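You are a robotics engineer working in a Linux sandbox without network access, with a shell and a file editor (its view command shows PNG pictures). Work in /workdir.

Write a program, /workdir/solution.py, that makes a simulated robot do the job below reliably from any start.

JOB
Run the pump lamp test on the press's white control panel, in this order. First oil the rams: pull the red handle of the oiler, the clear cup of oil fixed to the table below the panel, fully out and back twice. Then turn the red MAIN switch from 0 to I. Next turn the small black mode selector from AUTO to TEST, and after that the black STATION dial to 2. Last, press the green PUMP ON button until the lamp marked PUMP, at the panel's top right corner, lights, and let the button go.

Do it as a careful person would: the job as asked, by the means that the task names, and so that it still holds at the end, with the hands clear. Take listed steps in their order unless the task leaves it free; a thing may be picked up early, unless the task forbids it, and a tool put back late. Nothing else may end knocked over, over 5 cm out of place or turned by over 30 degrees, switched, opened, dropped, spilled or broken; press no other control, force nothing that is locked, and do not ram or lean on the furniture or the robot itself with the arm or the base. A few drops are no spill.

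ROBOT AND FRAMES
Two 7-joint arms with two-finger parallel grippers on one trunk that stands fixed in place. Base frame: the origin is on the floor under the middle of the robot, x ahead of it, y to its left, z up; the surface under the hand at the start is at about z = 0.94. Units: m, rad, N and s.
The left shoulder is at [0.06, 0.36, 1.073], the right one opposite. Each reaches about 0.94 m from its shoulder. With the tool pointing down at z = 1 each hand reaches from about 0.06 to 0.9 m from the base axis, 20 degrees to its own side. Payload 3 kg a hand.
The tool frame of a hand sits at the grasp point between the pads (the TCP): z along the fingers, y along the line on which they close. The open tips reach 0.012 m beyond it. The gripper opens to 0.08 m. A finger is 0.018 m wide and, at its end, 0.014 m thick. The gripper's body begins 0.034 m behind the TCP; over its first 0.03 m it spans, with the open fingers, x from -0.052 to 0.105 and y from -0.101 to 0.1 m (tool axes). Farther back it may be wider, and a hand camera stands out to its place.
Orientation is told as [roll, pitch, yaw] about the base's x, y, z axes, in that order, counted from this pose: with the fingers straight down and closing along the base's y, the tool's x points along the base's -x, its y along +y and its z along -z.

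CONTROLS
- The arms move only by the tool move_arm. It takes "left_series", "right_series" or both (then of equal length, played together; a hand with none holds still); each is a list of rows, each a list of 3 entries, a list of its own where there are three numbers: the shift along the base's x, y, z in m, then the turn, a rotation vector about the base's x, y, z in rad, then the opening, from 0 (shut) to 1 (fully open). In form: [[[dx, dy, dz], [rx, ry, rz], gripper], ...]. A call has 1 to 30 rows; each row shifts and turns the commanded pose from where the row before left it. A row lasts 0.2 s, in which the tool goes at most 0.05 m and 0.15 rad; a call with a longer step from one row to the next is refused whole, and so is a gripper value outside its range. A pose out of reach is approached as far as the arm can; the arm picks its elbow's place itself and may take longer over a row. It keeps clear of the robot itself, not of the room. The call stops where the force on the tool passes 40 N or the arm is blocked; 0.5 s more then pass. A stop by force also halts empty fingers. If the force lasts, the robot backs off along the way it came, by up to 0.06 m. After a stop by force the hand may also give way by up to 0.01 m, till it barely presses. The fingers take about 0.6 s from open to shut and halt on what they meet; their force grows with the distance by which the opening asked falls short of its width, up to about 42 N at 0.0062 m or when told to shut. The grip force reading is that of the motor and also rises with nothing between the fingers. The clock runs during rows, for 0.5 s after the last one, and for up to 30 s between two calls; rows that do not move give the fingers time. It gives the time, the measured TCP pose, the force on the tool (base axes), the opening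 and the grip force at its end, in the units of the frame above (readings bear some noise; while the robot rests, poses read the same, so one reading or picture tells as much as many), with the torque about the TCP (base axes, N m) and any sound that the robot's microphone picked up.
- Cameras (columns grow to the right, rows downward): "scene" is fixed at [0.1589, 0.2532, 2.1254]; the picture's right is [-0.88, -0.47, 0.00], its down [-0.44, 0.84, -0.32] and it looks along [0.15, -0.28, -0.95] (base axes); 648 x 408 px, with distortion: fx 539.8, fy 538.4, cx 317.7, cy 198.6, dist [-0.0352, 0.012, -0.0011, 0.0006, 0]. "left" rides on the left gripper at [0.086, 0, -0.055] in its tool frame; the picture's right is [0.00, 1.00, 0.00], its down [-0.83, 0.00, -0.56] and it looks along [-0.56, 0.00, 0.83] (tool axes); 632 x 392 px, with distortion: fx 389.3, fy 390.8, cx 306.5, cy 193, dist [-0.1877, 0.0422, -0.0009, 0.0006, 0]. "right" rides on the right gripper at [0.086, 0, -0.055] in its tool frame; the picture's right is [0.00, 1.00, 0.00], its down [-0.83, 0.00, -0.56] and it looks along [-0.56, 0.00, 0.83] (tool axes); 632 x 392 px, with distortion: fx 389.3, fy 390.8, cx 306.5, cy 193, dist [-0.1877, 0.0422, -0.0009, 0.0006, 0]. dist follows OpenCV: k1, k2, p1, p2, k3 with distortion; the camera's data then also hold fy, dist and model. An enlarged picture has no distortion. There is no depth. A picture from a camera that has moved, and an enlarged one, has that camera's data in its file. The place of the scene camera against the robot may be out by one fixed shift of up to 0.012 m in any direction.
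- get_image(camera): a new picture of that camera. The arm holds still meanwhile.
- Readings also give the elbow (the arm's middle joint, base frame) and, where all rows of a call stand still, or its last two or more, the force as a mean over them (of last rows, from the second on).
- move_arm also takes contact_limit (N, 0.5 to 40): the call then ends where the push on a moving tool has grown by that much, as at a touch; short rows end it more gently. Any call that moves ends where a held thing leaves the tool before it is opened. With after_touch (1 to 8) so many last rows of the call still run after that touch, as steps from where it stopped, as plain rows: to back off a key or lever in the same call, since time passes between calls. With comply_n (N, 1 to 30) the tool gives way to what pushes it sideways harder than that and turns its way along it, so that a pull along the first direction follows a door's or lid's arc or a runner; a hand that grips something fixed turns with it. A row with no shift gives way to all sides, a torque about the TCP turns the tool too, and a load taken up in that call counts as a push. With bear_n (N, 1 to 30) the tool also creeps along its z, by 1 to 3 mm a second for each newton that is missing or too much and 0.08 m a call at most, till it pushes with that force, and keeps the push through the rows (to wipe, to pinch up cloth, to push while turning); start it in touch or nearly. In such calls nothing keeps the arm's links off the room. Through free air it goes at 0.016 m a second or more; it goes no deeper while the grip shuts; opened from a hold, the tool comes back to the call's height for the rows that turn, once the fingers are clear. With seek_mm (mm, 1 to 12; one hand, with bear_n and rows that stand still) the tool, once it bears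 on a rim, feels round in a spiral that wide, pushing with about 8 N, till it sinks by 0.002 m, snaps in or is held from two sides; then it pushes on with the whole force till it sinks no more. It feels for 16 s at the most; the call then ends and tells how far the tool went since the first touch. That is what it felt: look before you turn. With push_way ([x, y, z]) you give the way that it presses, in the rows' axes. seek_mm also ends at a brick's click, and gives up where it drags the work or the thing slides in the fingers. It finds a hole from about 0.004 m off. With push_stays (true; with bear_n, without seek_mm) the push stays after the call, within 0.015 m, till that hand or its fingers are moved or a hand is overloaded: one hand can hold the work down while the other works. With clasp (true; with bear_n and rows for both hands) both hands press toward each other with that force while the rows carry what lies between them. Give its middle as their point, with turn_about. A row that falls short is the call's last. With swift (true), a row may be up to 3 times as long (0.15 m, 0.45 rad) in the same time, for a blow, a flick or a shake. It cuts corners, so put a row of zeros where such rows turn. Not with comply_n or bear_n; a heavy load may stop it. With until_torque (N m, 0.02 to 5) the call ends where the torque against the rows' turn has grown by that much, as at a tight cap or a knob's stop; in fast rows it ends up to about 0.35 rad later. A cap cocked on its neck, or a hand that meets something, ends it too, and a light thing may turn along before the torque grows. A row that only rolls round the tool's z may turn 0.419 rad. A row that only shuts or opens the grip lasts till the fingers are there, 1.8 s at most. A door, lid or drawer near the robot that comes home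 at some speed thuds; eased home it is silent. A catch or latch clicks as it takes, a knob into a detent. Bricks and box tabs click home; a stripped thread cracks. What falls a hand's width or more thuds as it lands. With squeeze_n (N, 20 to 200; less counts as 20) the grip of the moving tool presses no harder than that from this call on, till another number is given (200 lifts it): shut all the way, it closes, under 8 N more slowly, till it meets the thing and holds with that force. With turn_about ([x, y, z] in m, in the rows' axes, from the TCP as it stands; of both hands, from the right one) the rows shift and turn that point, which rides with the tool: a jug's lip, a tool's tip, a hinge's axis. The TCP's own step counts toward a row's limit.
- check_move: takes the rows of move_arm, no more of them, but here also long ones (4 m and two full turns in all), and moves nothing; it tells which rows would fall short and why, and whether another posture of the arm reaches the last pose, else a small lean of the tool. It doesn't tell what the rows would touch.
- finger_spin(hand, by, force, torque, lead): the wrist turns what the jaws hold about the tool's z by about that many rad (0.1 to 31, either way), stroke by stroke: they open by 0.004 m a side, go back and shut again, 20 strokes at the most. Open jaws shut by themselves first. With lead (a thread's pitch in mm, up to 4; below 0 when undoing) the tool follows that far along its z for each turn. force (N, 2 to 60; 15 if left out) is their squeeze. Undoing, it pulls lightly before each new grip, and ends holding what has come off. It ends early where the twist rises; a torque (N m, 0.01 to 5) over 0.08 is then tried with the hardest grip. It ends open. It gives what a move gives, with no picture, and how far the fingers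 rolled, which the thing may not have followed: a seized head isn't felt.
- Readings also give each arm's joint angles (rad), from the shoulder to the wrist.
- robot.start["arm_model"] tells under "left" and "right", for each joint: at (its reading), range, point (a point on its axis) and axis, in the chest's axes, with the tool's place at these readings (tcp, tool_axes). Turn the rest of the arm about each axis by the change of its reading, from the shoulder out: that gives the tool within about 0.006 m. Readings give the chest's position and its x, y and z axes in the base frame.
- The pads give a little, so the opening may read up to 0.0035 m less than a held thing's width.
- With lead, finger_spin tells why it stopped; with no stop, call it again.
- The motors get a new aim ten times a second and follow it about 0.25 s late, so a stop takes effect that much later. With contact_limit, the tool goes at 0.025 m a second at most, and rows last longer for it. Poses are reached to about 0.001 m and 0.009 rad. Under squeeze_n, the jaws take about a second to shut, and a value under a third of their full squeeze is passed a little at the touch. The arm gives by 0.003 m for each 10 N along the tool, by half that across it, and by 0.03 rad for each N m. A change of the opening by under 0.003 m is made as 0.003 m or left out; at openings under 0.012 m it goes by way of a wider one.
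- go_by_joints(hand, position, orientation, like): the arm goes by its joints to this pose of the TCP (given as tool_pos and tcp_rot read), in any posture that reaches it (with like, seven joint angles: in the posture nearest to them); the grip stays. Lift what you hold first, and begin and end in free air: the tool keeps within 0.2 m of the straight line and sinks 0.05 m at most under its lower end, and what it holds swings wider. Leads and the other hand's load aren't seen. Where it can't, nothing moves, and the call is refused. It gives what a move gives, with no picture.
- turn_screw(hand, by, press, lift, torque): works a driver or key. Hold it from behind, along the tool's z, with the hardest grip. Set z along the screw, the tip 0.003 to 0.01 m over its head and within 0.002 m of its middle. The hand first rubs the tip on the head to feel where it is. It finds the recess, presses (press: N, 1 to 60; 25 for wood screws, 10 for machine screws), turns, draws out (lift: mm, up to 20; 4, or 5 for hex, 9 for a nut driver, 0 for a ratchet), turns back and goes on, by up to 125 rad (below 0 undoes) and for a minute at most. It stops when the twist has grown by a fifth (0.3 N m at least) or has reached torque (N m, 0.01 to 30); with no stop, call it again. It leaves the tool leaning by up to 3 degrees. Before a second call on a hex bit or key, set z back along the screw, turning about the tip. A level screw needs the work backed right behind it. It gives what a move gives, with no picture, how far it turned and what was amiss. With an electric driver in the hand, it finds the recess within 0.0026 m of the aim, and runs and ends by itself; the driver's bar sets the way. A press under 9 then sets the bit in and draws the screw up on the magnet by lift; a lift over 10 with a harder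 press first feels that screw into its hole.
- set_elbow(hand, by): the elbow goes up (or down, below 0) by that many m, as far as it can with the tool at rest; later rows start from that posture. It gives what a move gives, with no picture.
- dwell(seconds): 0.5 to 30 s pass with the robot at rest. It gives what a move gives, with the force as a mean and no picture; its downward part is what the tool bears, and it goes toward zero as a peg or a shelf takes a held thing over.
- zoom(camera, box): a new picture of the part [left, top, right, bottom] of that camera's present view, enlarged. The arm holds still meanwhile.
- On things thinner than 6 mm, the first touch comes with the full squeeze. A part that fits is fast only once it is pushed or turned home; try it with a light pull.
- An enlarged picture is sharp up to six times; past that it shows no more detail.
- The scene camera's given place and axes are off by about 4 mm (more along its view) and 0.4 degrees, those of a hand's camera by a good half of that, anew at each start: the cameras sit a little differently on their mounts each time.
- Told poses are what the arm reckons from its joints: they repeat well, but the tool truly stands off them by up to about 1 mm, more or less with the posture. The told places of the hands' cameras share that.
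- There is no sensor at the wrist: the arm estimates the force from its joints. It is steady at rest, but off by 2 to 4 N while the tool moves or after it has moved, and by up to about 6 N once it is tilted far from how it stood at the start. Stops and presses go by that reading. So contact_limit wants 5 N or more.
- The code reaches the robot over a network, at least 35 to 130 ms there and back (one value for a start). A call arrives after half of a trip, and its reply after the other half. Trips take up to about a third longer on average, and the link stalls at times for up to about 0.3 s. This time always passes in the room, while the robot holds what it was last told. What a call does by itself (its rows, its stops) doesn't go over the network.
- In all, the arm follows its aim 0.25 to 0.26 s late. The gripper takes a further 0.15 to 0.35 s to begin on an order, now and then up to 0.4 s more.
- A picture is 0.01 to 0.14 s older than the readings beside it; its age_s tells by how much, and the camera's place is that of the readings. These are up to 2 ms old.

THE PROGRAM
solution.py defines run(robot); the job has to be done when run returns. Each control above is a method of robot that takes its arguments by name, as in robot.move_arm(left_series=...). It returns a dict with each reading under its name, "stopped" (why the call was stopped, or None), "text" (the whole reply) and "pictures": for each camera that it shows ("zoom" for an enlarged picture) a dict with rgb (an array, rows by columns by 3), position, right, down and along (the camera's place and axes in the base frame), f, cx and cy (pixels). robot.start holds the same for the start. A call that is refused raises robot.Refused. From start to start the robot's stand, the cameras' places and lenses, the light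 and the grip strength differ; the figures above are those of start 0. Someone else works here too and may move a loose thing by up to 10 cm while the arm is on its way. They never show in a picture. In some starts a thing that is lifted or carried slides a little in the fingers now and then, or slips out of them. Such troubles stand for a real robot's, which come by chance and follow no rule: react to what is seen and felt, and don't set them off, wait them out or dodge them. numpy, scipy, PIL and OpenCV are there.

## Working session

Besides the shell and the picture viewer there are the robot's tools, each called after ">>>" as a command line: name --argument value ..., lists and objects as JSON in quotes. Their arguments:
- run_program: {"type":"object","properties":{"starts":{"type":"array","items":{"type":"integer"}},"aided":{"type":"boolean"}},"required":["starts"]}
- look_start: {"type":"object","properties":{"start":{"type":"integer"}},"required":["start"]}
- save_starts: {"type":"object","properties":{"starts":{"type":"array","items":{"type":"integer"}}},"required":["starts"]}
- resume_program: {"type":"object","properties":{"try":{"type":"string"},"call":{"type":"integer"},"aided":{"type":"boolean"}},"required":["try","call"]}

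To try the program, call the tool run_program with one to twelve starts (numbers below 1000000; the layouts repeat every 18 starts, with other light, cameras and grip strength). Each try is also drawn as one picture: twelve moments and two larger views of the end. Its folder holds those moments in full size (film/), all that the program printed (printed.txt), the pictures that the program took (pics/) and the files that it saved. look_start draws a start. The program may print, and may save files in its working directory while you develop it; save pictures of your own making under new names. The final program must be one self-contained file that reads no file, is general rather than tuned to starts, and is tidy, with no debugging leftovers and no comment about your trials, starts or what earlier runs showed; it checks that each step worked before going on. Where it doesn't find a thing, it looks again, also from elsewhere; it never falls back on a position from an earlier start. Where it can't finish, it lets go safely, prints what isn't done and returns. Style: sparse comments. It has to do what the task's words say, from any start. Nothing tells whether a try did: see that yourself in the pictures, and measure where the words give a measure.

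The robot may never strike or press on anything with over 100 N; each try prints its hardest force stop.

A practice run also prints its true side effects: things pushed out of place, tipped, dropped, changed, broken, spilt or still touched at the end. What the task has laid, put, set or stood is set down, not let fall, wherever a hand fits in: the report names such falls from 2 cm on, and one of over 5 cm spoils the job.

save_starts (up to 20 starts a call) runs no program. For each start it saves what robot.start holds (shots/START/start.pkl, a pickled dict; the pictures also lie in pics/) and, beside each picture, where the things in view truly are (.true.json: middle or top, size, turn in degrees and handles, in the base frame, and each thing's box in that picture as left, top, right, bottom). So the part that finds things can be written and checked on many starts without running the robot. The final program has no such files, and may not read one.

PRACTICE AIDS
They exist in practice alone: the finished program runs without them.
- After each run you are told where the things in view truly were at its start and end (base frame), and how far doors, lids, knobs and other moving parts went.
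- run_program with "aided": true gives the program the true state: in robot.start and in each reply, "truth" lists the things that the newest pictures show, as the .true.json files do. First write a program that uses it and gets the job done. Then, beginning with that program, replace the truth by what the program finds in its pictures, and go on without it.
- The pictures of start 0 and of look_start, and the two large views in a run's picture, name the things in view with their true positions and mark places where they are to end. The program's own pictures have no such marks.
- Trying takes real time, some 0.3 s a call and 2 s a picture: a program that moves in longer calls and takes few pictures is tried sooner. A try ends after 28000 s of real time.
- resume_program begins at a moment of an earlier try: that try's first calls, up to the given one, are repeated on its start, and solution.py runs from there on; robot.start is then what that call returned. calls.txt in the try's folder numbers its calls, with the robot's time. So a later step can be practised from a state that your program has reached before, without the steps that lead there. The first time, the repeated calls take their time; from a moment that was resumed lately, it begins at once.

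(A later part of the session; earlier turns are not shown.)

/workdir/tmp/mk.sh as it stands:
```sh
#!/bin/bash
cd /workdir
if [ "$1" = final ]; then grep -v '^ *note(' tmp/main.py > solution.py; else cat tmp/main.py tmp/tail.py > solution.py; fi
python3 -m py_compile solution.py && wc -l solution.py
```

>>> run_program --starts '[31,32,33,34,35,36,37,38,39,40,41,42]'

```text
start 31: the program ran to its end; ended at 187 s after 136 calls; force stops 0; side effects: none; picture: runs/014_start31/film.png
truly, at the start (base frame, m): oiler handle middle [0.325, 0.03, 0.985], slid to -0.0 (shut 0.0, open 0.035); main switch middle [0.537, -0.166, 1.216], turned to -90.0 degrees (shut -90.0, open 0.0); mode selector middle [0.535, 0.017, 1.265], turned to -40.0 degrees (shut -40.0, open 40.0); station selector middle [0.537, -0.074, 1.216], turned to 60.0 degrees (shut -60.0, open 60.0); pump on button middle [0.544, 0.017, 1.345], slid to -0.0 (shut 0.0, open 0.005); ram up button middle [0.544, -0.166, 1.345], slid to -0.0 (shut 0.0, open 0.005); ram down button middle [0.544, -0.257, 1.345], slid to -0.0 (shut 0.0, open 0.005); pump off button middle [0.544, -0.074, 1.345], slid to -0.0 (shut 0.0, open 0.005); emergency stop button middle [0.527, -0.257, 1.216], slid to 0.0 (shut 0.0, open 0.008); cycle button middle [0.544, 0.017, 1.216], slid to -0.0 (shut 0.0, open 0.005); oiler lid middle [0.4, 0.03, 1.144], turned 0.0 degrees
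truly, at the end (base frame, m): oiler handle middle [0.325, 0.03, 0.985], slid to -0.0 (shut 0.0, open 0.035); main switch middle [0.537, -0.166, 1.216], turned to -0.0 degrees (shut -90.0, open 0.0); mode selector middle [0.535, 0.017, 1.265], turned to 40.0 degrees (shut -40.0, open 40.0); station selector middle [0.537, -0.074, 1.216], turned to -20.2 degrees (shut -60.0, open 60.0); pump on button middle [0.544, 0.017, 1.345], slid to -0.0 (shut 0.0, open 0.005); ram up button middle [0.544, -0.166, 1.345], slid to -0.0 (shut 0.0, open 0.005); pump off button middle [0.544, -0.074, 1.345], slid to -0.0 (shut 0.0, open 0.005); ram down button middle [0.544, -0.257, 1.345], slid to -0.0 (shut 0.0, open 0.005); emergency stop button middle [0.527, -0.257, 1.216], slid to 0.0 (shut 0.0, open 0.008); oiler lid middle [0.4, 0.03, 1.144], turned 0.0 degrees
truly, parts that move: oiler handle slides from 0 (shut) to 35 (open) mm: -0 at the start, -0 to 35 on the way, -0 at the end; main switch turns from -90 (shut) to 0 (open) degrees: -90 at the start, -90 to -0 on the way, -0 at the end; mode selector turns from -40 (shut) to 40 (open) degrees: -40 at the start, -40 to 40 on the way, 40 at the end; station selector turns from -60 (shut) to 60 (open) degrees: 60 at the start, -20.3 to 60 on the way, -20.2 at the end; pump on button slides from 0 (shut) to 5 (open) mm: -0 at the start, -0 to 4.2 on the way, -0 at the end; ram up button slides from 0 (shut) to 5 (open) mm: -0 at the start, -0 to -0 on the way, -0 at the end; ram down button slides from 0 (shut) to 5 (open) mm: -0 at the start, -0 to -0 on the way, -0 at the end; pump off button slides from 0 (shut) to 5 (open) mm: -0 at the start, -0 to -0 on the way, -0 at the end
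Done: the rams are oiled, the knobs are set and the PUMP lamp is lit.

start 32: the program ran to its end; ended at 183 s after 137 calls; force stops 0; side effects: none; picture: runs/014_start32/film.png
truly, at the start (base frame, m): oiler handle middle [0.325, 0.08, 0.985], slid to -0.0 (shut 0.0, open 0.035); main switch middle [0.537, -0.116, 1.216], turned to -90.0 degrees (shut -90.0, open 0.0); mode selector middle [0.535, 0.067, 1.265], turned to -40.0 degrees (shut -40.0, open 40.0); station selector middle [0.537, -0.024, 1.216], turned to 60.0 degrees (shut -60.0, open 60.0); pump on button middle [0.544, 0.067, 1.345], slid to -0.0 (shut 0.0, open 0.005); ram up button middle [0.544, -0.116, 1.345], slid to -0.0 (shut 0.0, open 0.005); pump off button middle [0.544, -0.024, 1.345], slid to -0.0 (shut 0.0, open 0.005); ram down button middle [0.544, -0.207, 1.345], slid to -0.0 (shut 0.0, open 0.005); cycle button middle [0.544, 0.067, 1.216], slid to -0.0 (shut 0.0, open 0.005); oiler lid middle [0.4, 0.08, 1.144], turned 0.0 degrees; emergency stop button middle [0.527, -0.207, 1.216], slid to 0.0 (shut 0.0, open 0.008); oil pad tin middle [0.6, -0.03, 0.948], turned 0.0 degrees
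truly, at the end (base frame, m): oiler handle middle [0.325, 0.08, 0.985], slid to -0.0 (shut 0.0, open 0.035); main switch middle [0.537, -0.116, 1.216], turned to 0.0 degrees (shut -90.0, open 0.0); mode selector middle [0.535, 0.067, 1.265], turned to 39.9 degrees (shut -40.0, open 40.0); station selector middle [0.537, -0.024, 1.216], turned to -20.4 degrees (shut -60.0, open 60.0); pump on button middle [0.544, 0.067, 1.345], slid to -0.0 (shut 0.0, open 0.005); ram up button middle [0.544, -0.116, 1.345], slid to -0.0 (shut 0.0, open 0.005); pump off button middle [0.544, -0.024, 1.345], slid to -0.0 (shut 0.0, open 0.005); ram down button middle [0.544, -0.207, 1.345], slid to -0.0 (shut 0.0, open 0.005); emergency stop button middle [0.527, -0.207, 1.216], slid to 0.0 (shut 0.0, open 0.008); oiler lid middle [0.4, 0.08, 1.144], turned 0.0 degrees; oil pad tin middle [0.6, -0.03, 0.948], turned 0.0 degrees
truly, parts that move: oiler handle slides from 0 (shut) to 35 (open) mm: -0 at the start, -0 to 35 on the way, -0 at the end; main switch turns from -90 (shut) to 0 (open) degrees: -90 at the start, -90 to 0 on the way, 0 at the end; mode selector turns from -40 (shut) to 40 (open) degrees: -40 at the start, -40 to 39.9 on the way, 39.9 at the end; station selector turns from -60 (shut) to 60 (open) degrees: 60 at the start, -20.4 to 60 on the way, -20.4 at the end; pump on button slides from 0 (shut) to 5 (open) mm: -0 at the start, -0 to 4.2 on the way, -0 at the end; ram up button slides from 0 (shut) to 5 (open) mm: -0 at the start, -0 to -0 on the way, -0 at the end; pump off button slides from 0 (shut) to 5 (open) mm: -0 at the start, -0 to -0 on the way, -0 at the end; ram down button slides from 0 (shut) to 5 (open) mm: -0 at the start, -0 to -0 on the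 way, -0 at the end
Done: the rams are oiled, the knobs are set and the PUMP lamp is lit.

start 33: the program ran to its end; ended at 179 s after 135 calls; force stops 0; side effects: none; picture: runs/014_start33/film.png
truly, at the start (base frame, m): oiler handle middle [0.325, 0.03, 0.985], slid to -0.0 (shut 0.0, open 0.035); main switch middle [0.537, -0.166, 1.216], turned to -90.0 degrees (shut -90.0, open 0.0); mode selector middle [0.535, 0.017, 1.265], turned to -40.0 degrees (shut -40.0, open 40.0); station selector middle [0.537, -0.074, 1.216], turned to 60.0 degrees (shut -60.0, open 60.0); pump on button middle [0.544, 0.017, 1.345], slid to -0.0 (shut 0.0, open 0.005); ram up button middle [0.544, -0.166, 1.345], slid to -0.0 (shut 0.0, open 0.005); ram down button middle [0.544, -0.257, 1.345], slid to -0.0 (shut 0.0, open 0.005); pump off button middle [0.544, -0.074, 1.345], slid to -0.0 (shut 0.0, open 0.005); emergency stop button middle [0.527, -0.257, 1.216], slid to 0.0 (shut 0.0, open 0.008); cycle button middle [0.544, 0.017, 1.216], slid to -0.0 (shut 0.0, open 0.005); oiler lid middle [0.4, 0.03, 1.144], turned 0.0 degrees
truly, at the end (base frame, m): oiler handle middle [0.325, 0.03, 0.985], slid to -0.0 (shut 0.0, open 0.035); main switch middle [0.537, -0.166, 1.216], turned to -0.1 degrees (shut -90.0, open 0.0); mode selector middle [0.535, 0.017, 1.265], turned to 39.5 degrees (shut -40.0, open 40.0); station selector middle [0.537, -0.074, 1.216], turned to -20.8 degrees (shut -60.0, open 60.0); pump on button middle [0.544, 0.017, 1.345], slid to -0.0 (shut 0.0, open 0.005); ram up button middle [0.544, -0.166, 1.345], slid to -0.0 (shut 0.0, open 0.005); pump off button middle [0.544, -0.074, 1.345], slid to -0.0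 (shut 0.0, open 0.005); ram down button middle [0.544, -0.257, 1.345], slid to -0.0 (shut 0.0, open 0.005); emergency stop button middle [0.527, -0.257, 1.216], slid to 0.0 (shut 0.0, open 0.008); oiler lid middle [0.4, 0.03, 1.144], turned 0.0 degrees
truly, parts that move: oiler handle slides from 0 (shut) to 35 (open) mm: -0 at the start, -0 to 35 on the way, -0 at the end; main switch turns from -90 (shut) to 0 (open) degrees: -90 at the start, -90 to -0.1 on the way, -0.1 at the end; mode selector turns from -40 (shut) to 40 (open) degrees: -40 at the start, -40 to 39.5 on the way, 39.5 at the end; station selector turns from -60 (shut) to 60 (open) degrees: 60 at the start, -20.8 to 60 on the way, -20.8 at the end; pump on button slides from 0 (shut) to 5 (open) mm: -0 at the start, -0 to 3.9 on the way, -0 at the end; ram up button slides from 0 (shut) to 5 (open) mm: -0 at the start, -0 to -0 on the way, -0 at the end; ram down button slides from 0 (shut) to 5 (open) mm: -0 at the start, -0 to -0 on the way, -0 at the end; pump off button slides from 0 (shut) to 5 (open) mm: -0 at the start, -0 to -0 on the way, -0 at the end
Done: the rams are oiled, the knobs are set and the PUMP lamp is lit.

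start 34: the program ran to its end; ended at 190 s after 138 calls; force stops 0; side effects: none; picture: runs/014_start34/film.png
truly, at the start (base frame, m): oiler handle middle [0.325, 0.08, 0.985], slid to -0.0 (shut 0.0, open 0.035); main switch middle [0.537, -0.116, 1.216], turned to -90.0 degrees (shut -90.0, open 0.0); mode selector middle [0.535, 0.067, 1.265], turned to -40.0 degrees (shut -40.0, open 40.0); station selector middle [0.537, -0.024, 1.216], turned to 60.0 degrees (shut -60.0, open 60.0); pump on button middle [0.544, 0.067, 1.345], slid to -0.0 (shut 0.0, open 0.005); ram down button middle [0.544, -0.207, 1.345], slid to -0.0 (shut 0.0, open 0.005); ram up button middle [0.544, -0.116, 1.345], slid to -0.0 (shut 0.0, open 0.005); pump off button middle [0.544, -0.024, 1.345], slid to -0.0 (shut 0.0, open 0.005); emergency stop button middle [0.527, -0.207, 1.216], slid to 0.0 (shut 0.0, open 0.008); cycle button middle [0.544, 0.067, 1.216], slid to -0.0 (shut 0.0, open 0.005); oiler lid middle [0.4, 0.08, 1.144], turned 0.0 degrees; oil pad tin middle [0.6, -0.03, 0.948], turned 0.0 degrees
truly, at the end (base frame, m): oiler handle middle [0.325, 0.08, 0.985], slid to -0.0 (shut 0.0, open 0.035); main switch middle [0.537, -0.116, 1.216], turned to -0.0 degrees (shut -90.0, open 0.0); mode selector middle [0.535, 0.067, 1.265], turned to 40.0 degrees (shut -40.0, open 40.0); station selector middle [0.537, -0.024, 1.216], turned to -20.2 degrees (shut -60.0, open 60.0); pump on button middle [0.544, 0.067, 1.345], slid to -0.0 (shut 0.0, open 0.005); ram up button middle [0.544, -0.116, 1.345], slid to -0.0 (shut 0.0, open 0.005); pump off button middle [0.544, -0.024, 1.345], slid to -0.0 (shut 0.0, open 0.005); ram down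 button middle [0.544, -0.207, 1.345], slid to -0.0 (shut 0.0, open 0.005); emergency stop button middle [0.527, -0.207, 1.216], slid to 0.0 (shut 0.0, open 0.008); oiler lid middle [0.4, 0.08, 1.144], turned 0.0 degrees; oil pad tin middle [0.6, -0.03, 0.948], turned 0.0 degrees
truly, parts that move: oiler handle slides from 0 (shut) to 35 (open) mm: -0 at the start, -0 to 35 on the way, -0 at the end; main switch turns from -90 (shut) to 0 (open) degrees: -90 at the start, -90 to 0 on the way, -0 at the end; mode selector turns from -40 (shut) to 40 (open) degrees: -40 at the start, -40 to 40 on the way, 40 at the end; station selector turns from -60 (shut) to 60 (open) degrees: 60 at the start, -20.2 to 60 on the way, -20.2 at the end; pump on button slides from 0 (shut) to 5 (open) mm: -0 at the start, -0 to 4.2 on the way, -0 at the end; ram down button slides from 0 (shut) to 5 (open) mm: -0 at the start, -0 to -0 on the way, -0 at the end; ram up button slides from 0 (shut) to 5 (open) mm: -0 at the start, -0 to -0 on the way, -0 at the end; pump off button slides from 0 (shut) to 5 (open) mm: -0 at the start, -0 to -0 on the way, -0 at the end
Done: the rams are oiled, the knobs are set and the PUMP lamp is lit.

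start 35: the program ran to its end; ended at 187 s after 137 calls; force stops 0; side effects: none; picture: runs/014_start35/film.png
truly, at the start (base frame, m): oiler handle middle [0.325, 0.08, 0.985], slid to -0.0 (shut 0.0, open 0.035); main switch middle [0.537, -0.116, 1.216], turned to -90.0 degrees (shut -90.0, open 0.0); mode selector middle [0.535, 0.067, 1.265], turned to -40.0 degrees (shut -40.0, open 40.0); station selector middle [0.537, -0.024, 1.216], turned to 60.0 degrees (shut -60.0, open 60.0); pump on button middle [0.544, 0.067, 1.345], slid to -0.0 (shut 0.0, open 0.005); ram up button middle [0.544, -0.116, 1.345], slid to -0.0 (shut 0.0, open 0.005); ram down button middle [0.544, -0.207, 1.345], slid to -0.0 (shut 0.0, open 0.005); pump off button middle [0.544, -0.024, 1.345], slid to -0.0 (shut 0.0, open 0.005); cycle button middle [0.544, 0.067, 1.216], slid to -0.0 (shut 0.0, open 0.005); oiler lid middle [0.4, 0.08, 1.144], turned 0.0 degrees; emergency stop button middle [0.527, -0.207, 1.216], slid to 0.0 (shut 0.0, open 0.008); oil pad tin middle [0.6, -0.03, 0.948], turned 0.0 degrees
truly, at the end (base frame, m): oiler handle middle [0.325, 0.08, 0.985], slid to -0.0 (shut 0.0, open 0.035); main switch middle [0.537, -0.116, 1.216], turned to -0.0 degrees (shut -90.0, open 0.0); mode selector middle [0.535, 0.067, 1.265], turned to 40.0 degrees (shut -40.0, open 40.0); station selector middle [0.537, -0.024, 1.216], turned to -20.4 degrees (shut -60.0, open 60.0); pump on button middle [0.544, 0.067, 1.345], slid to -0.0 (shut 0.0, open 0.005); ram up button middle [0.544, -0.116, 1.345], slid to -0.0 (shut 0.0, open 0.005); pump off button middle [0.544, -0.024, 1.345], slid to -0.0 (shut 0.0, open 0.005); ram down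 button middle [0.544, -0.207, 1.345], slid to -0.0 (shut 0.0, open 0.005); emergency stop button middle [0.527, -0.207, 1.216], slid to 0.0 (shut 0.0, open 0.008); oiler lid middle [0.4, 0.08, 1.144], turned 0.0 degrees; oil pad tin middle [0.6, -0.03, 0.948], turned 0.0 degrees
truly, parts that move: oiler handle slides from 0 (shut) to 35 (open) mm: -0 at the start, -0 to 35 on the way, -0 at the end; main switch turns from -90 (shut) to 0 (open) degrees: -90 at the start, -90 to 0 on the way, -0 at the end; mode selector turns from -40 (shut) to 40 (open) degrees: -40 at the start, -40 to 40 on the way, 40 at the end; station selector turns from -60 (shut) to 60 (open) degrees: 60 at the start, -20.4 to 60 on the way, -20.4 at the end; pump on button slides from 0 (shut) to 5 (open) mm: -0 at the start, -0 to 4.3 on the way, -0 at the end; ram up button slides from 0 (shut) to 5 (open) mm: -0 at the start, -0 to -0 on the way, -0 at the end; ram down button slides from 0 (shut) to 5 (open) mm: -0 at the start, -0 to -0 on the way, -0 at the end; pump off button slides from 0 (shut) to 5 (open) mm: -0 at the start, -0 to -0 on the way, -0 at the end
Done: the rams are oiled, the knobs are set and the PUMP lamp is lit.

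start 36: the program ran to its end; ended at 198 s after 144 calls; force stops 0; side effects: none; picture: runs/014_start36/film.png
truly, at the start (base frame, m): oiler handle middle [0.325, 0.08, 0.985], slid to -0.0 (shut 0.0, open 0.035); main switch middle [0.537, -0.116, 1.216], turned to -90.0 degrees (shut -90.0, open 0.0); mode selector middle [0.535, 0.067, 1.265], turned to -40.0 degrees (shut -40.0, open 40.0); station selector middle [0.537, -0.024, 1.216], turned to 60.0 degrees (shut -60.0, open 60.0); pump on button middle [0.544, 0.067, 1.345], slid to -0.0 (shut 0.0, open 0.005); ram up button middle [0.544, -0.116, 1.345], slid to -0.0 (shut 0.0, open 0.005); pump off button middle [0.544, -0.024, 1.345], slid to -0.0 (shut 0.0, open 0.005); ram down button middle [0.544, -0.207, 1.345], slid to -0.0 (shut 0.0, open 0.005); cycle button middle [0.544, 0.067, 1.216], slid to -0.0 (shut 0.0, open 0.005); oiler lid middle [0.4, 0.08, 1.144], turned 0.0 degrees; emergency stop button middle [0.527, -0.207, 1.216], slid to 0.0 (shut 0.0, open 0.008); station four ram middle [0.415, 0.538, 0.875], slid to -0.0 (shut 0.0, open 0.138); oil pad tin middle [0.6, -0.03, 0.948], turned 0.0 degrees
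truly, at the end (base frame, m): oiler handle middle [0.325, 0.08, 0.985], slid to -0.0 (shut 0.0, open 0.035); main switch middle [0.537, -0.116, 1.216], turned to -0.7 degrees (shut -90.0, open 0.0); mode selector middle [0.535, 0.067, 1.265], turned to 40.0 degrees (shut -40.0, open 40.0); station selector middle [0.537, -0.024, 1.216], turned to -20.2 degrees (shut -60.0, open 60.0); pump on button middle [0.544, 0.067, 1.345], slid to -0.0 (shut 0.0, open 0.005); ram up button middle [0.544, -0.116, 1.345], slid to -0.0 (shut 0.0, open 0.005); pump off button middle [0.544, -0.024, 1.345], slid to -0.0 (shut 0.0, open 0.005); ram down button middle [0.544, -0.207, 1.345], slid to -0.0 (shut 0.0, open 0.005); emergency stop button middle [0.527, -0.207, 1.216], slid to 0.0 (shut 0.0, open 0.008); oiler lid middle [0.4, 0.08, 1.144], turned 0.0 degrees; station four ram middle [0.415, 0.538, 0.875], slid to -0.0 (shut 0.0, open 0.138); oil pad tin middle [0.6, -0.03, 0.948], turned 0.0 degrees
truly, parts that move: oiler handle slides from 0 (shut) to 35 (open) mm: -0 at the start, -0 to 35 on the way, -0 at the end; main switch turns from -90 (shut) to 0 (open) degrees: -90 at the start, -90 to -0.7 on the way, -0.7 at the end; mode selector turns from -40 (shut) to 40 (open) degrees: -40 at the start, -40 to 40 on the way, 40 at the end; station selector turns from -60 (shut) to 60 (open) degrees: 60 at the start, -20.2 to 60 on the way, -20.2 at the end; pump on button slides from 0 (shut) to 5 (open) mm: -0 at the start, -0 to 4.2 on the way, -0 at the end; ram up button slides from 0 (shut) to 5 (open) mm: -0 at the start, -0 to -0 on the way, -0 at the end; pump off button slides from 0 (shut) to 5 (open) mm: -0 at the start, -0 to -0 on the way, -0 at the end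; ram down button slides from 0 (shut) to 5 (open) mm: -0 at the start, -0 to -0 on the way, -0 at the end
Done: the rams are oiled, the knobs are set and the PUMP lamp is lit.

start 37: the program ran to its end; ended at 118 s after 74 calls; force stops 4, the hardest at 40 N; side effects: none; picture: runs/014_start37/film.png
truly, at the start (base frame, m): oiler handle middle [0.325, 0.03, 0.985], slid to -0.0 (shut 0.0, open 0.035); main switch middle [0.537, -0.166, 1.216], turned to -90.0 degrees (shut -90.0, open 0.0); mode selector middle [0.535, 0.017, 1.265], turned to -40.0 degrees (shut -40.0, open 40.0); station selector middle [0.537, -0.074, 1.216], turned to 60.0 degrees (shut -60.0, open 60.0); pump on button middle [0.544, 0.017, 1.345], slid to -0.0 (shut 0.0, open 0.005); ram up button middle [0.544, -0.166, 1.345], slid to -0.0 (shut 0.0, open 0.005); pump off button middle [0.544, -0.074, 1.345], slid to -0.0 (shut 0.0, open 0.005); ram down button middle [0.544, -0.257, 1.345], slid to -0.0 (shut 0.0, open 0.005); emergency stop button middle [0.527, -0.257, 1.216], slid to 0.0 (shut 0.0, open 0.008); oiler lid middle [0.4, 0.03, 1.144], turned 0.0 degrees; cycle button middle [0.544, 0.017, 1.216], slid to -0.0 (shut 0.0, open 0.005)
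truly, at the end (base frame, m): oiler handle middle [0.325, 0.03, 0.985], slid to -0.0 (shut 0.0, open 0.035); main switch middle [0.537, -0.166, 1.216], turned to -90.0 degrees (shut -90.0, open 0.0); mode selector middle [0.535, 0.017, 1.265], turned to -40.0 degrees (shut -40.0, open 40.0); station selector middle [0.537, -0.074, 1.216], turned to 60.0 degrees (shut -60.0, open 60.0); pump on button middle [0.544, 0.017, 1.345], slid to -0.0 (shut 0.0, open 0.005); oiler lid middle [0.4, 0.03, 1.144], turned 0.0 degrees; punch drawer middle [0.394, -0.155, 0.8], slid to 0.0 (shut 0.0, open 0.4); oil pad tin middle [0.6, -0.08, 0.948], turned 0.0 degrees; pump off button middle [0.544, -0.074, 1.345], slid to -0.0 (shut 0.0, open 0.005); emergency stop button middle [0.527, -0.257, 1.216], slid to 0.0 (shut 0.0, open 0.008)
truly, parts that move: oiler handle slides from 0 (shut) to 35 (open) mm: -0 at the start, -0 to 9.6 on the way, -0 at the end; main switch turns from -90 (shut) to 0 (open) degrees: -90 at the start, -90 to -90 on the way, -90 at the end; mode selector turns from -40 (shut) to 40 (open) degrees: -40 at the start, -40 to -40 on the way, -40 at the end; station selector turns from -60 (shut) to 60 (open) degrees: 60 at the start, 60 to 60 on the way, 60 at the end; pump on button slides from 0 (shut) to 5 (open) mm: -0 at the start, -0 to -0 on the way, -0 at the end; ram up button slides from 0 (shut) to 5 (open) mm: -0 at the start, -0 to -0 on the way, -0 at the end; pump off button slides from 0 (shut) to 5 (open) mm: -0 at the start, -0 to -0 on the way, -0 at the end; ram down button slides from 0 (shut) to 5 (open) mm: -0 at the start, -0 to -0 on the way, -0 at the end
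Stopped: the oiler made 0 of its 2 strokes. Not done: oil the rams; turn MAIN to I; turn the mode selector to TEST; turn STATION to 2; light the PUMP lamp.

start 38: the program ran to its end; ended at 190 s after 138 calls; force stops 0; side effects: none; picture: runs/014_start38/film.png
truly, at the start (base frame, m): oiler handle middle [0.325, 0.08, 0.985], slid to -0.0 (shut 0.0, open 0.035); main switch middle [0.537, -0.116, 1.216], turned to -90.0 degrees (shut -90.0, open 0.0); mode selector middle [0.535, 0.067, 1.265], turned to -40.0 degrees (shut -40.0, open 40.0); station selector middle [0.537, -0.024, 1.216], turned to 60.0 degrees (shut -60.0, open 60.0); pump on button middle [0.544, 0.067, 1.345], slid to -0.0 (shut 0.0, open 0.005); ram up button middle [0.544, -0.116, 1.345], slid to -0.0 (shut 0.0, open 0.005); ram down button middle [0.544, -0.207, 1.345], slid to -0.0 (shut 0.0, open 0.005); pump off button middle [0.544, -0.024, 1.345], slid to -0.0 (shut 0.0, open 0.005); cycle button middle [0.544, 0.067, 1.216], slid to -0.0 (shut 0.0, open 0.005); oiler lid middle [0.4, 0.08, 1.144], turned 0.0 degrees; emergency stop button middle [0.527, -0.207, 1.216], slid to 0.0 (shut 0.0, open 0.008); oil pad tin middle [0.6, -0.03, 0.948], turned 0.0 degrees
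truly, at the end (base frame, m): oiler handle middle [0.325, 0.08, 0.985], slid to -0.0 (shut 0.0, open 0.035); main switch middle [0.537, -0.116, 1.216], turned to 0.0 degrees (shut -90.0, open 0.0); mode selector middle [0.535, 0.067, 1.265], turned to 40.0 degrees (shut -40.0, open 40.0); station selector middle [0.537, -0.024, 1.216], turned to -20.3 degrees (shut -60.0, open 60.0); pump on button middle [0.544, 0.067, 1.345], slid to -0.0 (shut 0.0, open 0.005); ram up button middle [0.544, -0.116, 1.345], slid to -0.0 (shut 0.0, open 0.005); pump off button middle [0.544, -0.024, 1.345], slid to -0.0 (shut 0.0, open 0.005); ram down button middle [0.544, -0.207, 1.345], slid to -0.0 (shut 0.0, open 0.005); emergency stop button middle [0.527, -0.207, 1.216], slid to 0.0 (shut 0.0, open 0.008); oiler lid middle [0.4, 0.08, 1.144], turned 0.0 degrees; oil pad tin middle [0.6, -0.03, 0.948], turned 0.0 degrees
truly, parts that move: oiler handle slides from 0 (shut) to 35 (open) mm: -0 at the start, -0 to 35 on the way, -0 at the end; main switch turns from -90 (shut) to 0 (open) degrees: -90 at the start, -90 to 0 on the way, 0 at the end; mode selector turns from -40 (shut) to 40 (open) degrees: -40 at the start, -40 to 40 on the way, 40 at the end; station selector turns from -60 (shut) to 60 (open) degrees: 60 at the start, -20.3 to 60 on the way, -20.3 at the end; pump on button slides from 0 (shut) to 5 (open) mm: -0 at the start, -0 to 4 on the way, -0 at the end; ram up button slides from 0 (shut) to 5 (open) mm: -0 at the start, -0 to -0 on the way, -0 at the end; ram down button slides from 0 (shut) to 5 (open) mm: -0 at the start, -0 to -0 on the way, -0 at the end; pump off button slides from 0 (shut) to 5 (open) mm: -0 at the start, -0 to -0 on the way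, -0 at the end
Done: the rams are oiled, the knobs are set and the PUMP lamp is lit.

start 39: the program ran to its end; ended at 187 s after 139 calls; force stops 0; side effects: none; picture: runs/014_start39/film.png
truly, at the start (base frame, m): oiler handle middle [0.325, 0.08, 0.985], slid to -0.0 (shut 0.0, open 0.035); main switch middle [0.537, -0.116, 1.216], turned to -90.0 degrees (shut -90.0, open 0.0); mode selector middle [0.535, 0.067, 1.265], turned to -40.0 degrees (shut -40.0, open 40.0); station selector middle [0.537, -0.024, 1.216], turned to 60.0 degrees (shut -60.0, open 60.0); pump on button middle [0.544, 0.067, 1.345], slid to -0.0 (shut 0.0, open 0.005); ram up button middle [0.544, -0.116, 1.345], slid to -0.0 (shut 0.0, open 0.005); ram down button middle [0.544, -0.207, 1.345], slid to -0.0 (shut 0.0, open 0.005); pump off button middle [0.544, -0.024, 1.345], slid to -0.0 (shut 0.0, open 0.005); cycle button middle [0.544, 0.067, 1.216], slid to -0.0 (shut 0.0, open 0.005); oiler lid middle [0.4, 0.08, 1.144], turned 0.0 degrees; emergency stop button middle [0.527, -0.207, 1.216], slid to 0.0 (shut 0.0, open 0.008); oil pad tin middle [0.6, -0.03, 0.948], turned 0.0 degrees
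truly, at the end (base frame, m): oiler handle middle [0.325, 0.08, 0.985], slid to -0.0 (shut 0.0, open 0.035); main switch middle [0.537, -0.116, 1.216], turned to -0.1 degrees (shut -90.0, open 0.0); mode selector middle [0.535, 0.067, 1.265], turned to 39.5 degrees (shut -40.0, open 40.0); station selector middle [0.537, -0.024, 1.216], turned to -20.5 degrees (shut -60.0, open 60.0); pump on button middle [0.544, 0.067, 1.345], slid to -0.0 (shut 0.0, open 0.005); ram up button middle [0.544, -0.116, 1.345], slid to -0.0 (shut 0.0, open 0.005); pump off button middle [0.544, -0.024, 1.345], slid to -0.0 (shut 0.0, open 0.005); ram down button middle [0.544, -0.207, 1.345], slid to -0.0 (shut 0.0, open 0.005); emergency stop button middle [0.527, -0.207, 1.216], slid to 0.0 (shut 0.0, open 0.008); oiler lid middle [0.4, 0.08, 1.144], turned 0.0 degrees; oil pad tin middle [0.6, -0.03, 0.948], turned 0.0 degrees
truly, parts that move: oiler handle slides from 0 (shut) to 35 (open) mm: -0 at the start, -0 to 35 on the way, -0 at the end; main switch turns from -90 (shut) to 0 (open) degrees: -90 at the start, -90 to -0.1 on the way, -0.1 at the end; mode selector turns from -40 (shut) to 40 (open) degrees: -40 at the start, -40 to 39.5 on the way, 39.5 at the end; station selector turns from -60 (shut) to 60 (open) degrees: 60 at the start, -20.5 to 60 on the way, -20.5 at the end; pump on button slides from 0 (shut) to 5 (open) mm: -0 at the start, -0 to 4.3 on the way, -0 at the end; ram up button slides from 0 (shut) to 5 (open) mm: -0 at the start, -0 to -0 on the way, -0 at the end; ram down button slides from 0 (shut) to 5 (open) mm: -0 at the start, -0 to -0 on the way, -0 at the end; pump off button slides from 0 (shut) to 5 (open) mm: -0 at the start, -0 to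 -0 on the way, -0 at the end
Done: the rams are oiled, the knobs are set and the PUMP lamp is lit.

start 40: the program ran to its end; ended at 178 s after 136 calls; force stops 0; side effects: none; picture: runs/014_start40/film.png
truly, at the start (base frame, m): oiler handle middle [0.325, 0.03, 0.985], slid to -0.0 (shut 0.0, open 0.035); main switch middle [0.537, -0.166, 1.216], turned to -90.0 degrees (shut -90.0, open 0.0); mode selector middle [0.535, 0.017, 1.265], turned to -40.0 degrees (shut -40.0, open 40.0); station selector middle [0.537, -0.074, 1.216], turned to 60.0 degrees (shut -60.0, open 60.0); pump on button middle [0.544, 0.017, 1.345], slid to -0.0 (shut 0.0, open 0.005); ram up button middle [0.544, -0.166, 1.345], slid to -0.0 (shut 0.0, open 0.005); ram down button middle [0.544, -0.257, 1.345], slid to -0.0 (shut 0.0, open 0.005); pump off button middle [0.544, -0.074, 1.345], slid to -0.0 (shut 0.0, open 0.005); emergency stop button middle [0.527, -0.257, 1.216], slid to 0.0 (shut 0.0, open 0.008); cycle button middle [0.544, 0.017, 1.216], slid to -0.0 (shut 0.0, open 0.005); oiler lid middle [0.4, 0.03, 1.144], turned 0.0 degrees
truly, at the end (base frame, m): oiler handle middle [0.325, 0.03, 0.985], slid to -0.0 (shut 0.0, open 0.035); main switch middle [0.537, -0.166, 1.216], turned to -0.2 degrees (shut -90.0, open 0.0); mode selector middle [0.535, 0.017, 1.265], turned to 39.1 degrees (shut -40.0, open 40.0); station selector middle [0.537, -0.074, 1.216], turned to -20.4 degrees (shut -60.0, open 60.0); pump on button middle [0.544, 0.017, 1.345], slid to -0.0 (shut 0.0, open 0.005); ram up button middle [0.544, -0.166, 1.345], slid to -0.0 (shut 0.0, open 0.005); pump off button middle [0.544, -0.074, 1.345], slid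 to -0.0 (shut 0.0, open 0.005); ram down button middle [0.544, -0.257, 1.345], slid to -0.0 (shut 0.0, open 0.005); emergency stop button middle [0.527, -0.257, 1.216], slid to 0.0 (shut 0.0, open 0.008); oiler lid middle [0.4, 0.03, 1.144], turned 0.0 degrees
truly, parts that move: oiler handle slides from 0 (shut) to 35 (open) mm: -0 at the start, -0 to 35 on the way, -0 at the end; main switch turns from -90 (shut) to 0 (open) degrees: -90 at the start, -90 to -0.2 on the way, -0.2 at the end; mode selector turns from -40 (shut) to 40 (open) degrees: -40 at the start, -40 to 39.1 on the way, 39.1 at the end; station selector turns from -60 (shut) to 60 (open) degrees: 60 at the start, -20.4 to 60 on the way, -20.4 at the end; pump on button slides from 0 (shut) to 5 (open) mm: -0 at the start, -0 to 4.3 on the way, -0 at the end; ram up button slides from 0 (shut) to 5 (open) mm: -0 at the start, -0 to -0 on the way, -0 at the end; ram down button slides from 0 (shut) to 5 (open) mm: -0 at the start, -0 to -0 on the way, -0 at the end; pump off button slides from 0 (shut) to 5 (open) mm: -0 at the start, -0 to -0 on the way, -0 at the end
Done: the rams are oiled, the knobs are set and the PUMP lamp is lit.

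start 41: the program ran to its end; ended at 187 s after 135 calls; force stops 0; side effects: none; picture: runs/014_start41/film.png
truly, at the start (base frame, m): oiler handle middle [0.325, 0.08, 0.985], slid to -0.0 (shut 0.0, open 0.035); main switch middle [0.537, -0.116, 1.216], turned to -90.0 degrees (shut -90.0, open 0.0); mode selector middle [0.535, 0.067, 1.265], turned to -40.0 degrees (shut -40.0, open 40.0); station selector middle [0.537, -0.024, 1.216], turned to 60.0 degrees (shut -60.0, open 60.0); pump on button middle [0.544, 0.067, 1.345], slid to -0.0 (shut 0.0, open 0.005); ram up button middle [0.544, -0.116, 1.345], slid to -0.0 (shut 0.0, open 0.005); pump off button middle [0.544, -0.024, 1.345], slid to -0.0 (shut 0.0, open 0.005); ram down button middle [0.544, -0.207, 1.345], slid to -0.0 (shut 0.0, open 0.005); cycle button middle [0.544, 0.067, 1.216], slid to -0.0 (shut 0.0, open 0.005); emergency stop button middle [0.527, -0.207, 1.216], slid to 0.0 (shut 0.0, open 0.008); oiler lid middle [0.4, 0.08, 1.144], turned 0.0 degrees
truly, at the end (base frame, m): oiler handle middle [0.325, 0.08, 0.985], slid to -0.0 (shut 0.0, open 0.035); main switch middle [0.537, -0.116, 1.216], turned to -0.3 degrees (shut -90.0, open 0.0); mode selector middle [0.535, 0.067, 1.265], turned to 40.0 degrees (shut -40.0, open 40.0); station selector middle [0.537, -0.024, 1.216], turned to -20.7 degrees (shut -60.0, open 60.0); pump on button middle [0.544, 0.067, 1.345], slid to -0.0 (shut 0.0, open 0.005); ram up button middle [0.544, -0.116, 1.345], slid to -0.0 (shut 0.0, open 0.005); pump off button middle [0.544, -0.024, 1.345], slid to -0.0 (shut 0.0, open 0.005); ram down button middle [0.544, -0.207, 1.345], slid to -0.0 (shut 0.0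, open 0.005); emergency stop button middle [0.527, -0.207, 1.216], slid to 0.0 (shut 0.0, open 0.008); oiler lid middle [0.4, 0.08, 1.144], turned 0.0 degrees
truly, parts that move: oiler handle slides from 0 (shut) to 35 (open) mm: -0 at the start, -0 to 35 on the way, -0 at the end; main switch turns from -90 (shut) to 0 (open) degrees: -90 at the start, -90 to -0.3 on the way, -0.3 at the end; mode selector turns from -40 (shut) to 40 (open) degrees: -40 at the start, -40 to 40 on the way, 40 at the end; station selector turns from -60 (shut) to 60 (open) degrees: 60 at the start, -20.7 to 60 on the way, -20.7 at the end; pump on button slides from 0 (shut) to 5 (open) mm: -0 at the start, -0 to 3.9 on the way, -0 at the end; ram up button slides from 0 (shut) to 5 (open) mm: -0 at the start, -0 to -0 on the way, -0 at the end; pump off button slides from 0 (shut) to 5 (open) mm: -0 at the start, -0 to -0 on the way, -0 at the end; ram down button slides from 0 (shut) to 5 (open) mm: -0 at the start, -0 to -0 on the way, -0 at the end
Done: the rams are oiled, the knobs are set and the PUMP lamp is lit.

start 42: the program ran to its end; ended at 186 s after 137 calls; force stops 0; side effects: none; picture: runs/014_start42/film.png
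truly, at the start (base frame, m): oiler handle middle [0.325, 0.08, 0.985], slid to -0.0 (shut 0.0, open 0.035); main switch middle [0.537, -0.116, 1.216], turned to -90.0 degrees (shut -90.0, open 0.0); mode selector middle [0.535, 0.067, 1.265], turned to -40.0 degrees (shut -40.0, open 40.0); station selector middle [0.537, -0.024, 1.216], turned to 60.0 degrees (shut -60.0, open 60.0); pump on button middle [0.544, 0.067, 1.345], slid to -0.0 (shut 0.0, open 0.005); ram up button middle [0.544, -0.116, 1.345], slid to -0.0 (shut 0.0, open 0.005); ram down button middle [0.544, -0.207, 1.345], slid to -0.0 (shut 0.0, open 0.005); pump off button middle [0.544, -0.024, 1.345], slid to -0.0 (shut 0.0, open 0.005); cycle button middle [0.544, 0.067, 1.216], slid to -0.0 (shut 0.0, open 0.005); oiler lid middle [0.4, 0.08, 1.144], turned 0.0 degrees; emergency stop button middle [0.527, -0.207, 1.216], slid to 0.0 (shut 0.0, open 0.008); oil pad tin middle [0.6, -0.03, 0.948], turned 0.0 degrees
truly, at the end (base frame, m): oiler handle middle [0.325, 0.08, 0.985], slid to -0.0 (shut 0.0, open 0.035); main switch middle [0.537, -0.116, 1.216], turned to -0.6 degrees (shut -90.0, open 0.0); mode selector middle [0.535, 0.067, 1.265], turned to 39.8 degrees (shut -40.0, open 40.0); station selector middle [0.537, -0.024, 1.216], turned to -20.9 degrees (shut -60.0, open 60.0); pump on button middle [0.544, 0.067, 1.345], slid to -0.0 (shut 0.0, open 0.005); ram up button middle [0.544, -0.116, 1.345], slid to -0.0 (shut 0.0, open 0.005); pump off button middle [0.544, -0.024, 1.345], slid to -0.0 (shut 0.0, open 0.005); ram down button middle [0.544, -0.207, 1.345], slid to -0.0 (shut 0.0, open 0.005); emergency stop button middle [0.527, -0.207, 1.216], slid to 0.0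 (shut 0.0, open 0.008); cycle button middle [0.544, 0.067, 1.216], slid to -0.0 (shut 0.0, open 0.005); oiler lid middle [0.4, 0.08, 1.144], turned 0.0 degrees; oil pad tin middle [0.6, -0.03, 0.948], turned 0.0 degrees
truly, parts that move: oiler handle slides from 0 (shut) to 35 (open) mm: -0 at the start, -0 to 35 on the way, -0 at the end; main switch turns from -90 (shut) to 0 (open) degrees: -90 at the start, -90 to -0.6 on the way, -0.6 at the end; mode selector turns from -40 (shut) to 40 (open) degrees: -40 at the start, -40 to 39.8 on the way, 39.8 at the end; station selector turns from -60 (shut) to 60 (open) degrees: 60 at the start, -20.9 to 60 on the way, -20.9 at the end; pump on button slides from 0 (shut) to 5 (open) mm: -0 at the start, -0 to 4.2 on the way, -0 at the end; ram up button slides from 0 (shut) to 5 (open) mm: -0 at the start, -0 to -0 on the way, -0 at the end; ram down button slides from 0 (shut) to 5 (open) mm: -0 at the start, -0 to -0 on the way, -0 at the end; pump off button slides from 0 (shut) to 5 (open) mm: -0 at the start, -0 to -0 on the way, -0 at the end
Done: the rams are oiled, the knobs are set and the PUMP lamp is lit.
```

View /workdir/runs/014_start37/film.png

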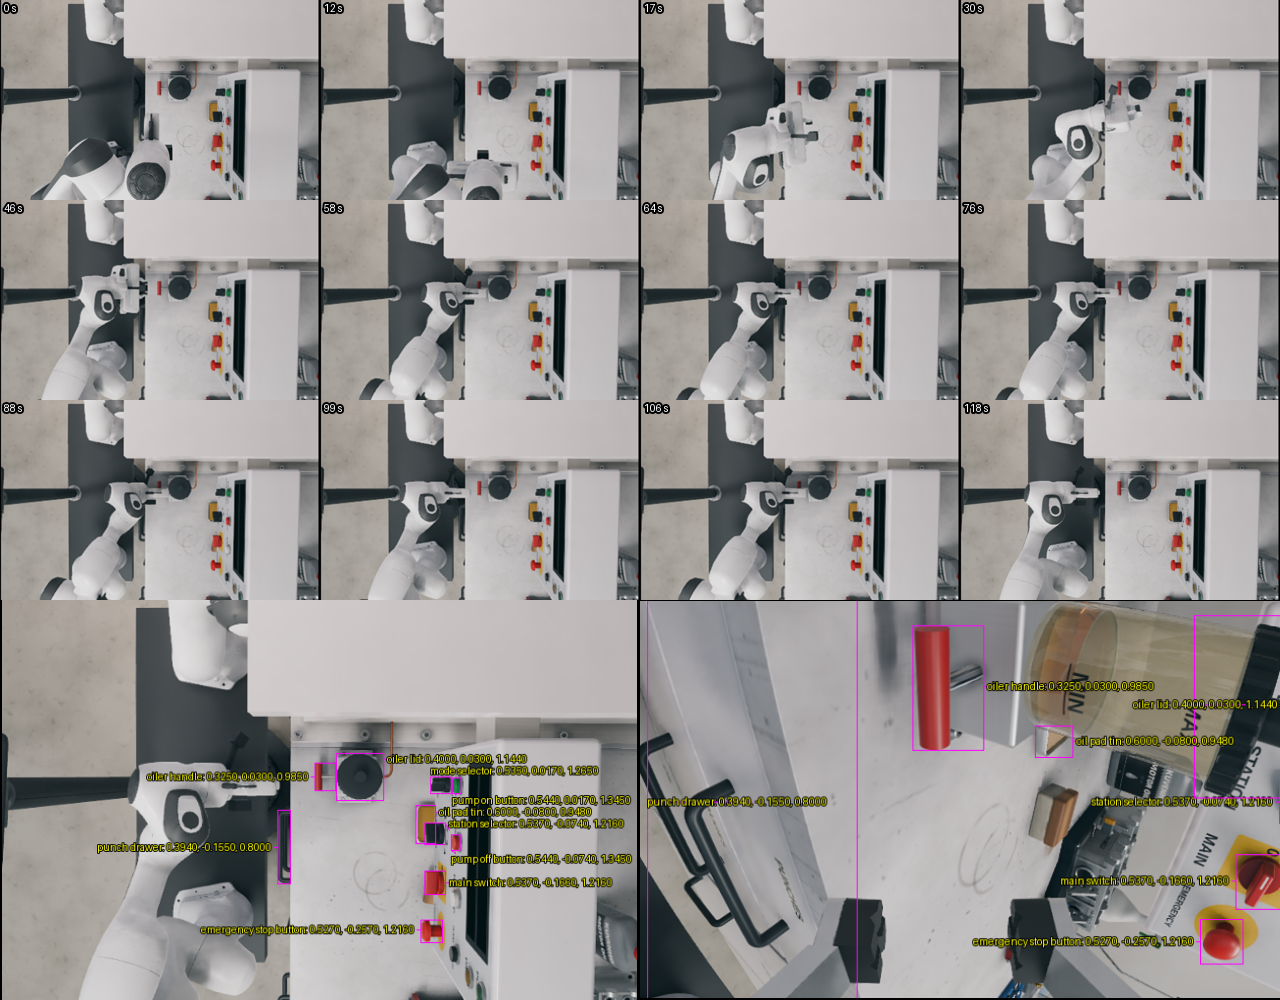

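```bash
cd /workdir; cp solution.py tmp/final_v1.py; cat runs/014_start37/calls.txt | tail -55 | cut -c1-200; ls runs/014_start37/pics | head -40; tmp/mk.sh
```

```text
20 40.3 s move_arm
21 41.3 s move_arm
22 41.4 s get_image
23 42.7 s move_arm
24 43.7 s move_arm
25 43.8 s get_image
26 45.8 s move_arm
27 46.9 s move_arm
28 47.0 s get_image
29 50.6 s move_arm
30 51.7 s move_arm
31 51.8 s get_image
32 53.2 s move_arm
33 55.4 s move_arm
34 56.7 s move_arm
35 58.1 s move_arm
36 59.3 s move_arm
37 60.8 s move_arm
38 62.4 s move_arm
39 63.7 s move_arm
40 64.7 s move_arm
41 68.4 s move_arm
42 69.5 s move_arm
43 69.6 s get_image
44 73.2 s move_arm
45 74.3 s move_arm
46 74.4 s get_image
47 75.6 s move_arm
48 77.8 s move_arm
49 79.2 s move_arm
50 80.6 s move_arm
51 82.1 s move_arm
52 83.7 s move_arm
53 85.6 s move_arm
54 87.6 s move_arm
55 88.8 s move_arm
56 89.9 s move_arm
57 93.5 s move_arm
58 94.5 s move_arm
59 94.7 s get_image
60 98.3 s move_arm
61 99.3 s move_arm
62 99.4 s get_image
63 100.6 s move_arm
64 102.9 s move_arm
65 104.3 s move_arm
66 105.7 s move_arm
67 107.1 s move_arm
68 108.6 s move_arm
69 110.1 s move_arm
70 112.8 s move_arm
71 114.1 s move_arm
72 115.1 s move_arm
73 116.2 s move_arm
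74 117.6 s move_arm
000_left.json
000_left.png
000_right.json
000_right.png
000_scene.json
000_scene.png
004_right.json
004_right.png
008_right.json
008_right.png
016_right.json
016_right.png
020_right.json
020_right.png
024_right.json
024_right.png
028_right.json
028_right.png
031_right.json
031_right.png
035_right.json
035_right.png
039_right.json
039_right.png
054_right.json
054_right.png
057_right.json
057_right.png
074_right.json
074_right.png
078_right.json
078_right.png
831 solution.py
```

>>> run_program --starts '[37]' --aided true

```text
start 37: the program ran to its end; ended at 117 s after 74 calls; force stops 3, the hardest at 40 N; side effects: none; picture: runs/015_start37/film.png
truly, at the start (base frame, m): oiler handle middle [0.325, 0.03, 0.985], slid to -0.0 (shut 0.0, open 0.035); main switch middle [0.537, -0.166, 1.216], turned to -90.0 degrees (shut -90.0, open 0.0); mode selector middle [0.535, 0.017, 1.265], turned to -40.0 degrees (shut -40.0, open 40.0); station selector middle [0.537, -0.074, 1.216], turned to 60.0 degrees (shut -60.0, open 60.0); pump on button middle [0.544, 0.017, 1.345], slid to -0.0 (shut 0.0, open 0.005); ram up button middle [0.544, -0.166, 1.345], slid to -0.0 (shut 0.0, open 0.005); pump off button middle [0.544, -0.074, 1.345], slid to -0.0 (shut 0.0, open 0.005); ram down button middle [0.544, -0.257, 1.345], slid to -0.0 (shut 0.0, open 0.005); emergency stop button middle [0.527, -0.257, 1.216], slid to 0.0 (shut 0.0, open 0.008); oiler lid middle [0.4, 0.03, 1.144], turned 0.0 degrees; cycle button middle [0.544, 0.017, 1.216], slid to -0.0 (shut 0.0, open 0.005)
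truly, at the end (base frame, m): oiler handle middle [0.325, 0.03, 0.985], slid to -0.0 (shut 0.0, open 0.035); main switch middle [0.537, -0.166, 1.216], turned to -90.0 degrees (shut -90.0, open 0.0); mode selector middle [0.535, 0.017, 1.265], turned to -40.0 degrees (shut -40.0, open 40.0); station selector middle [0.537, -0.074, 1.216], turned to 60.0 degrees (shut -60.0, open 60.0); pump on button middle [0.544, 0.017, 1.345], slid to -0.0 (shut 0.0, open 0.005); oiler lid middle [0.4, 0.03, 1.144], turned 0.0 degrees; punch drawer middle [0.394, -0.155, 0.8], slid to 0.0 (shut 0.0, open 0.4); oil pad tin middle [0.6, -0.08, 0.948], turned 0.0 degrees; pump off button middle [0.544, -0.074, 1.345], slid to -0.0 (shut 0.0, open 0.005); emergency stop button middle [0.527, -0.257, 1.216], slid to 0.0 (shut 0.0, open 0.008)
truly, parts that move: oiler handle slides from 0 (shut) to 35 (open) mm: -0 at the start, -0 to 8.2 on the way, -0 at the end; main switch turns from -90 (shut) to 0 (open) degrees: -90 at the start, -90 to -90 on the way, -90 at the end; mode selector turns from -40 (shut) to 40 (open) degrees: -40 at the start, -40 to -40 on the way, -40 at the end; station selector turns from -60 (shut) to 60 (open) degrees: 60 at the start, 60 to 60 on the way, 60 at the end; pump on button slides from 0 (shut) to 5 (open) mm: -0 at the start, -0 to -0 on the way, -0 at the end; ram up button slides from 0 (shut) to 5 (open) mm: -0 at the start, -0 to -0 on the way, -0 at the end; pump off button slides from 0 (shut) to 5 (open) mm: -0 at the start, -0 to -0 on the way, -0 at the end; ram down button slides from 0 (shut) to 5 (open) mm: -0 at the start, -0 to -0 on the way, -0 at the end
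Stopped: the oiler made 0 of its 2 strokes. Not done: oil the rams; turn MAIN to I; turn the mode selector to TEST; turn STATION to 2; light the PUMP lamp.
```

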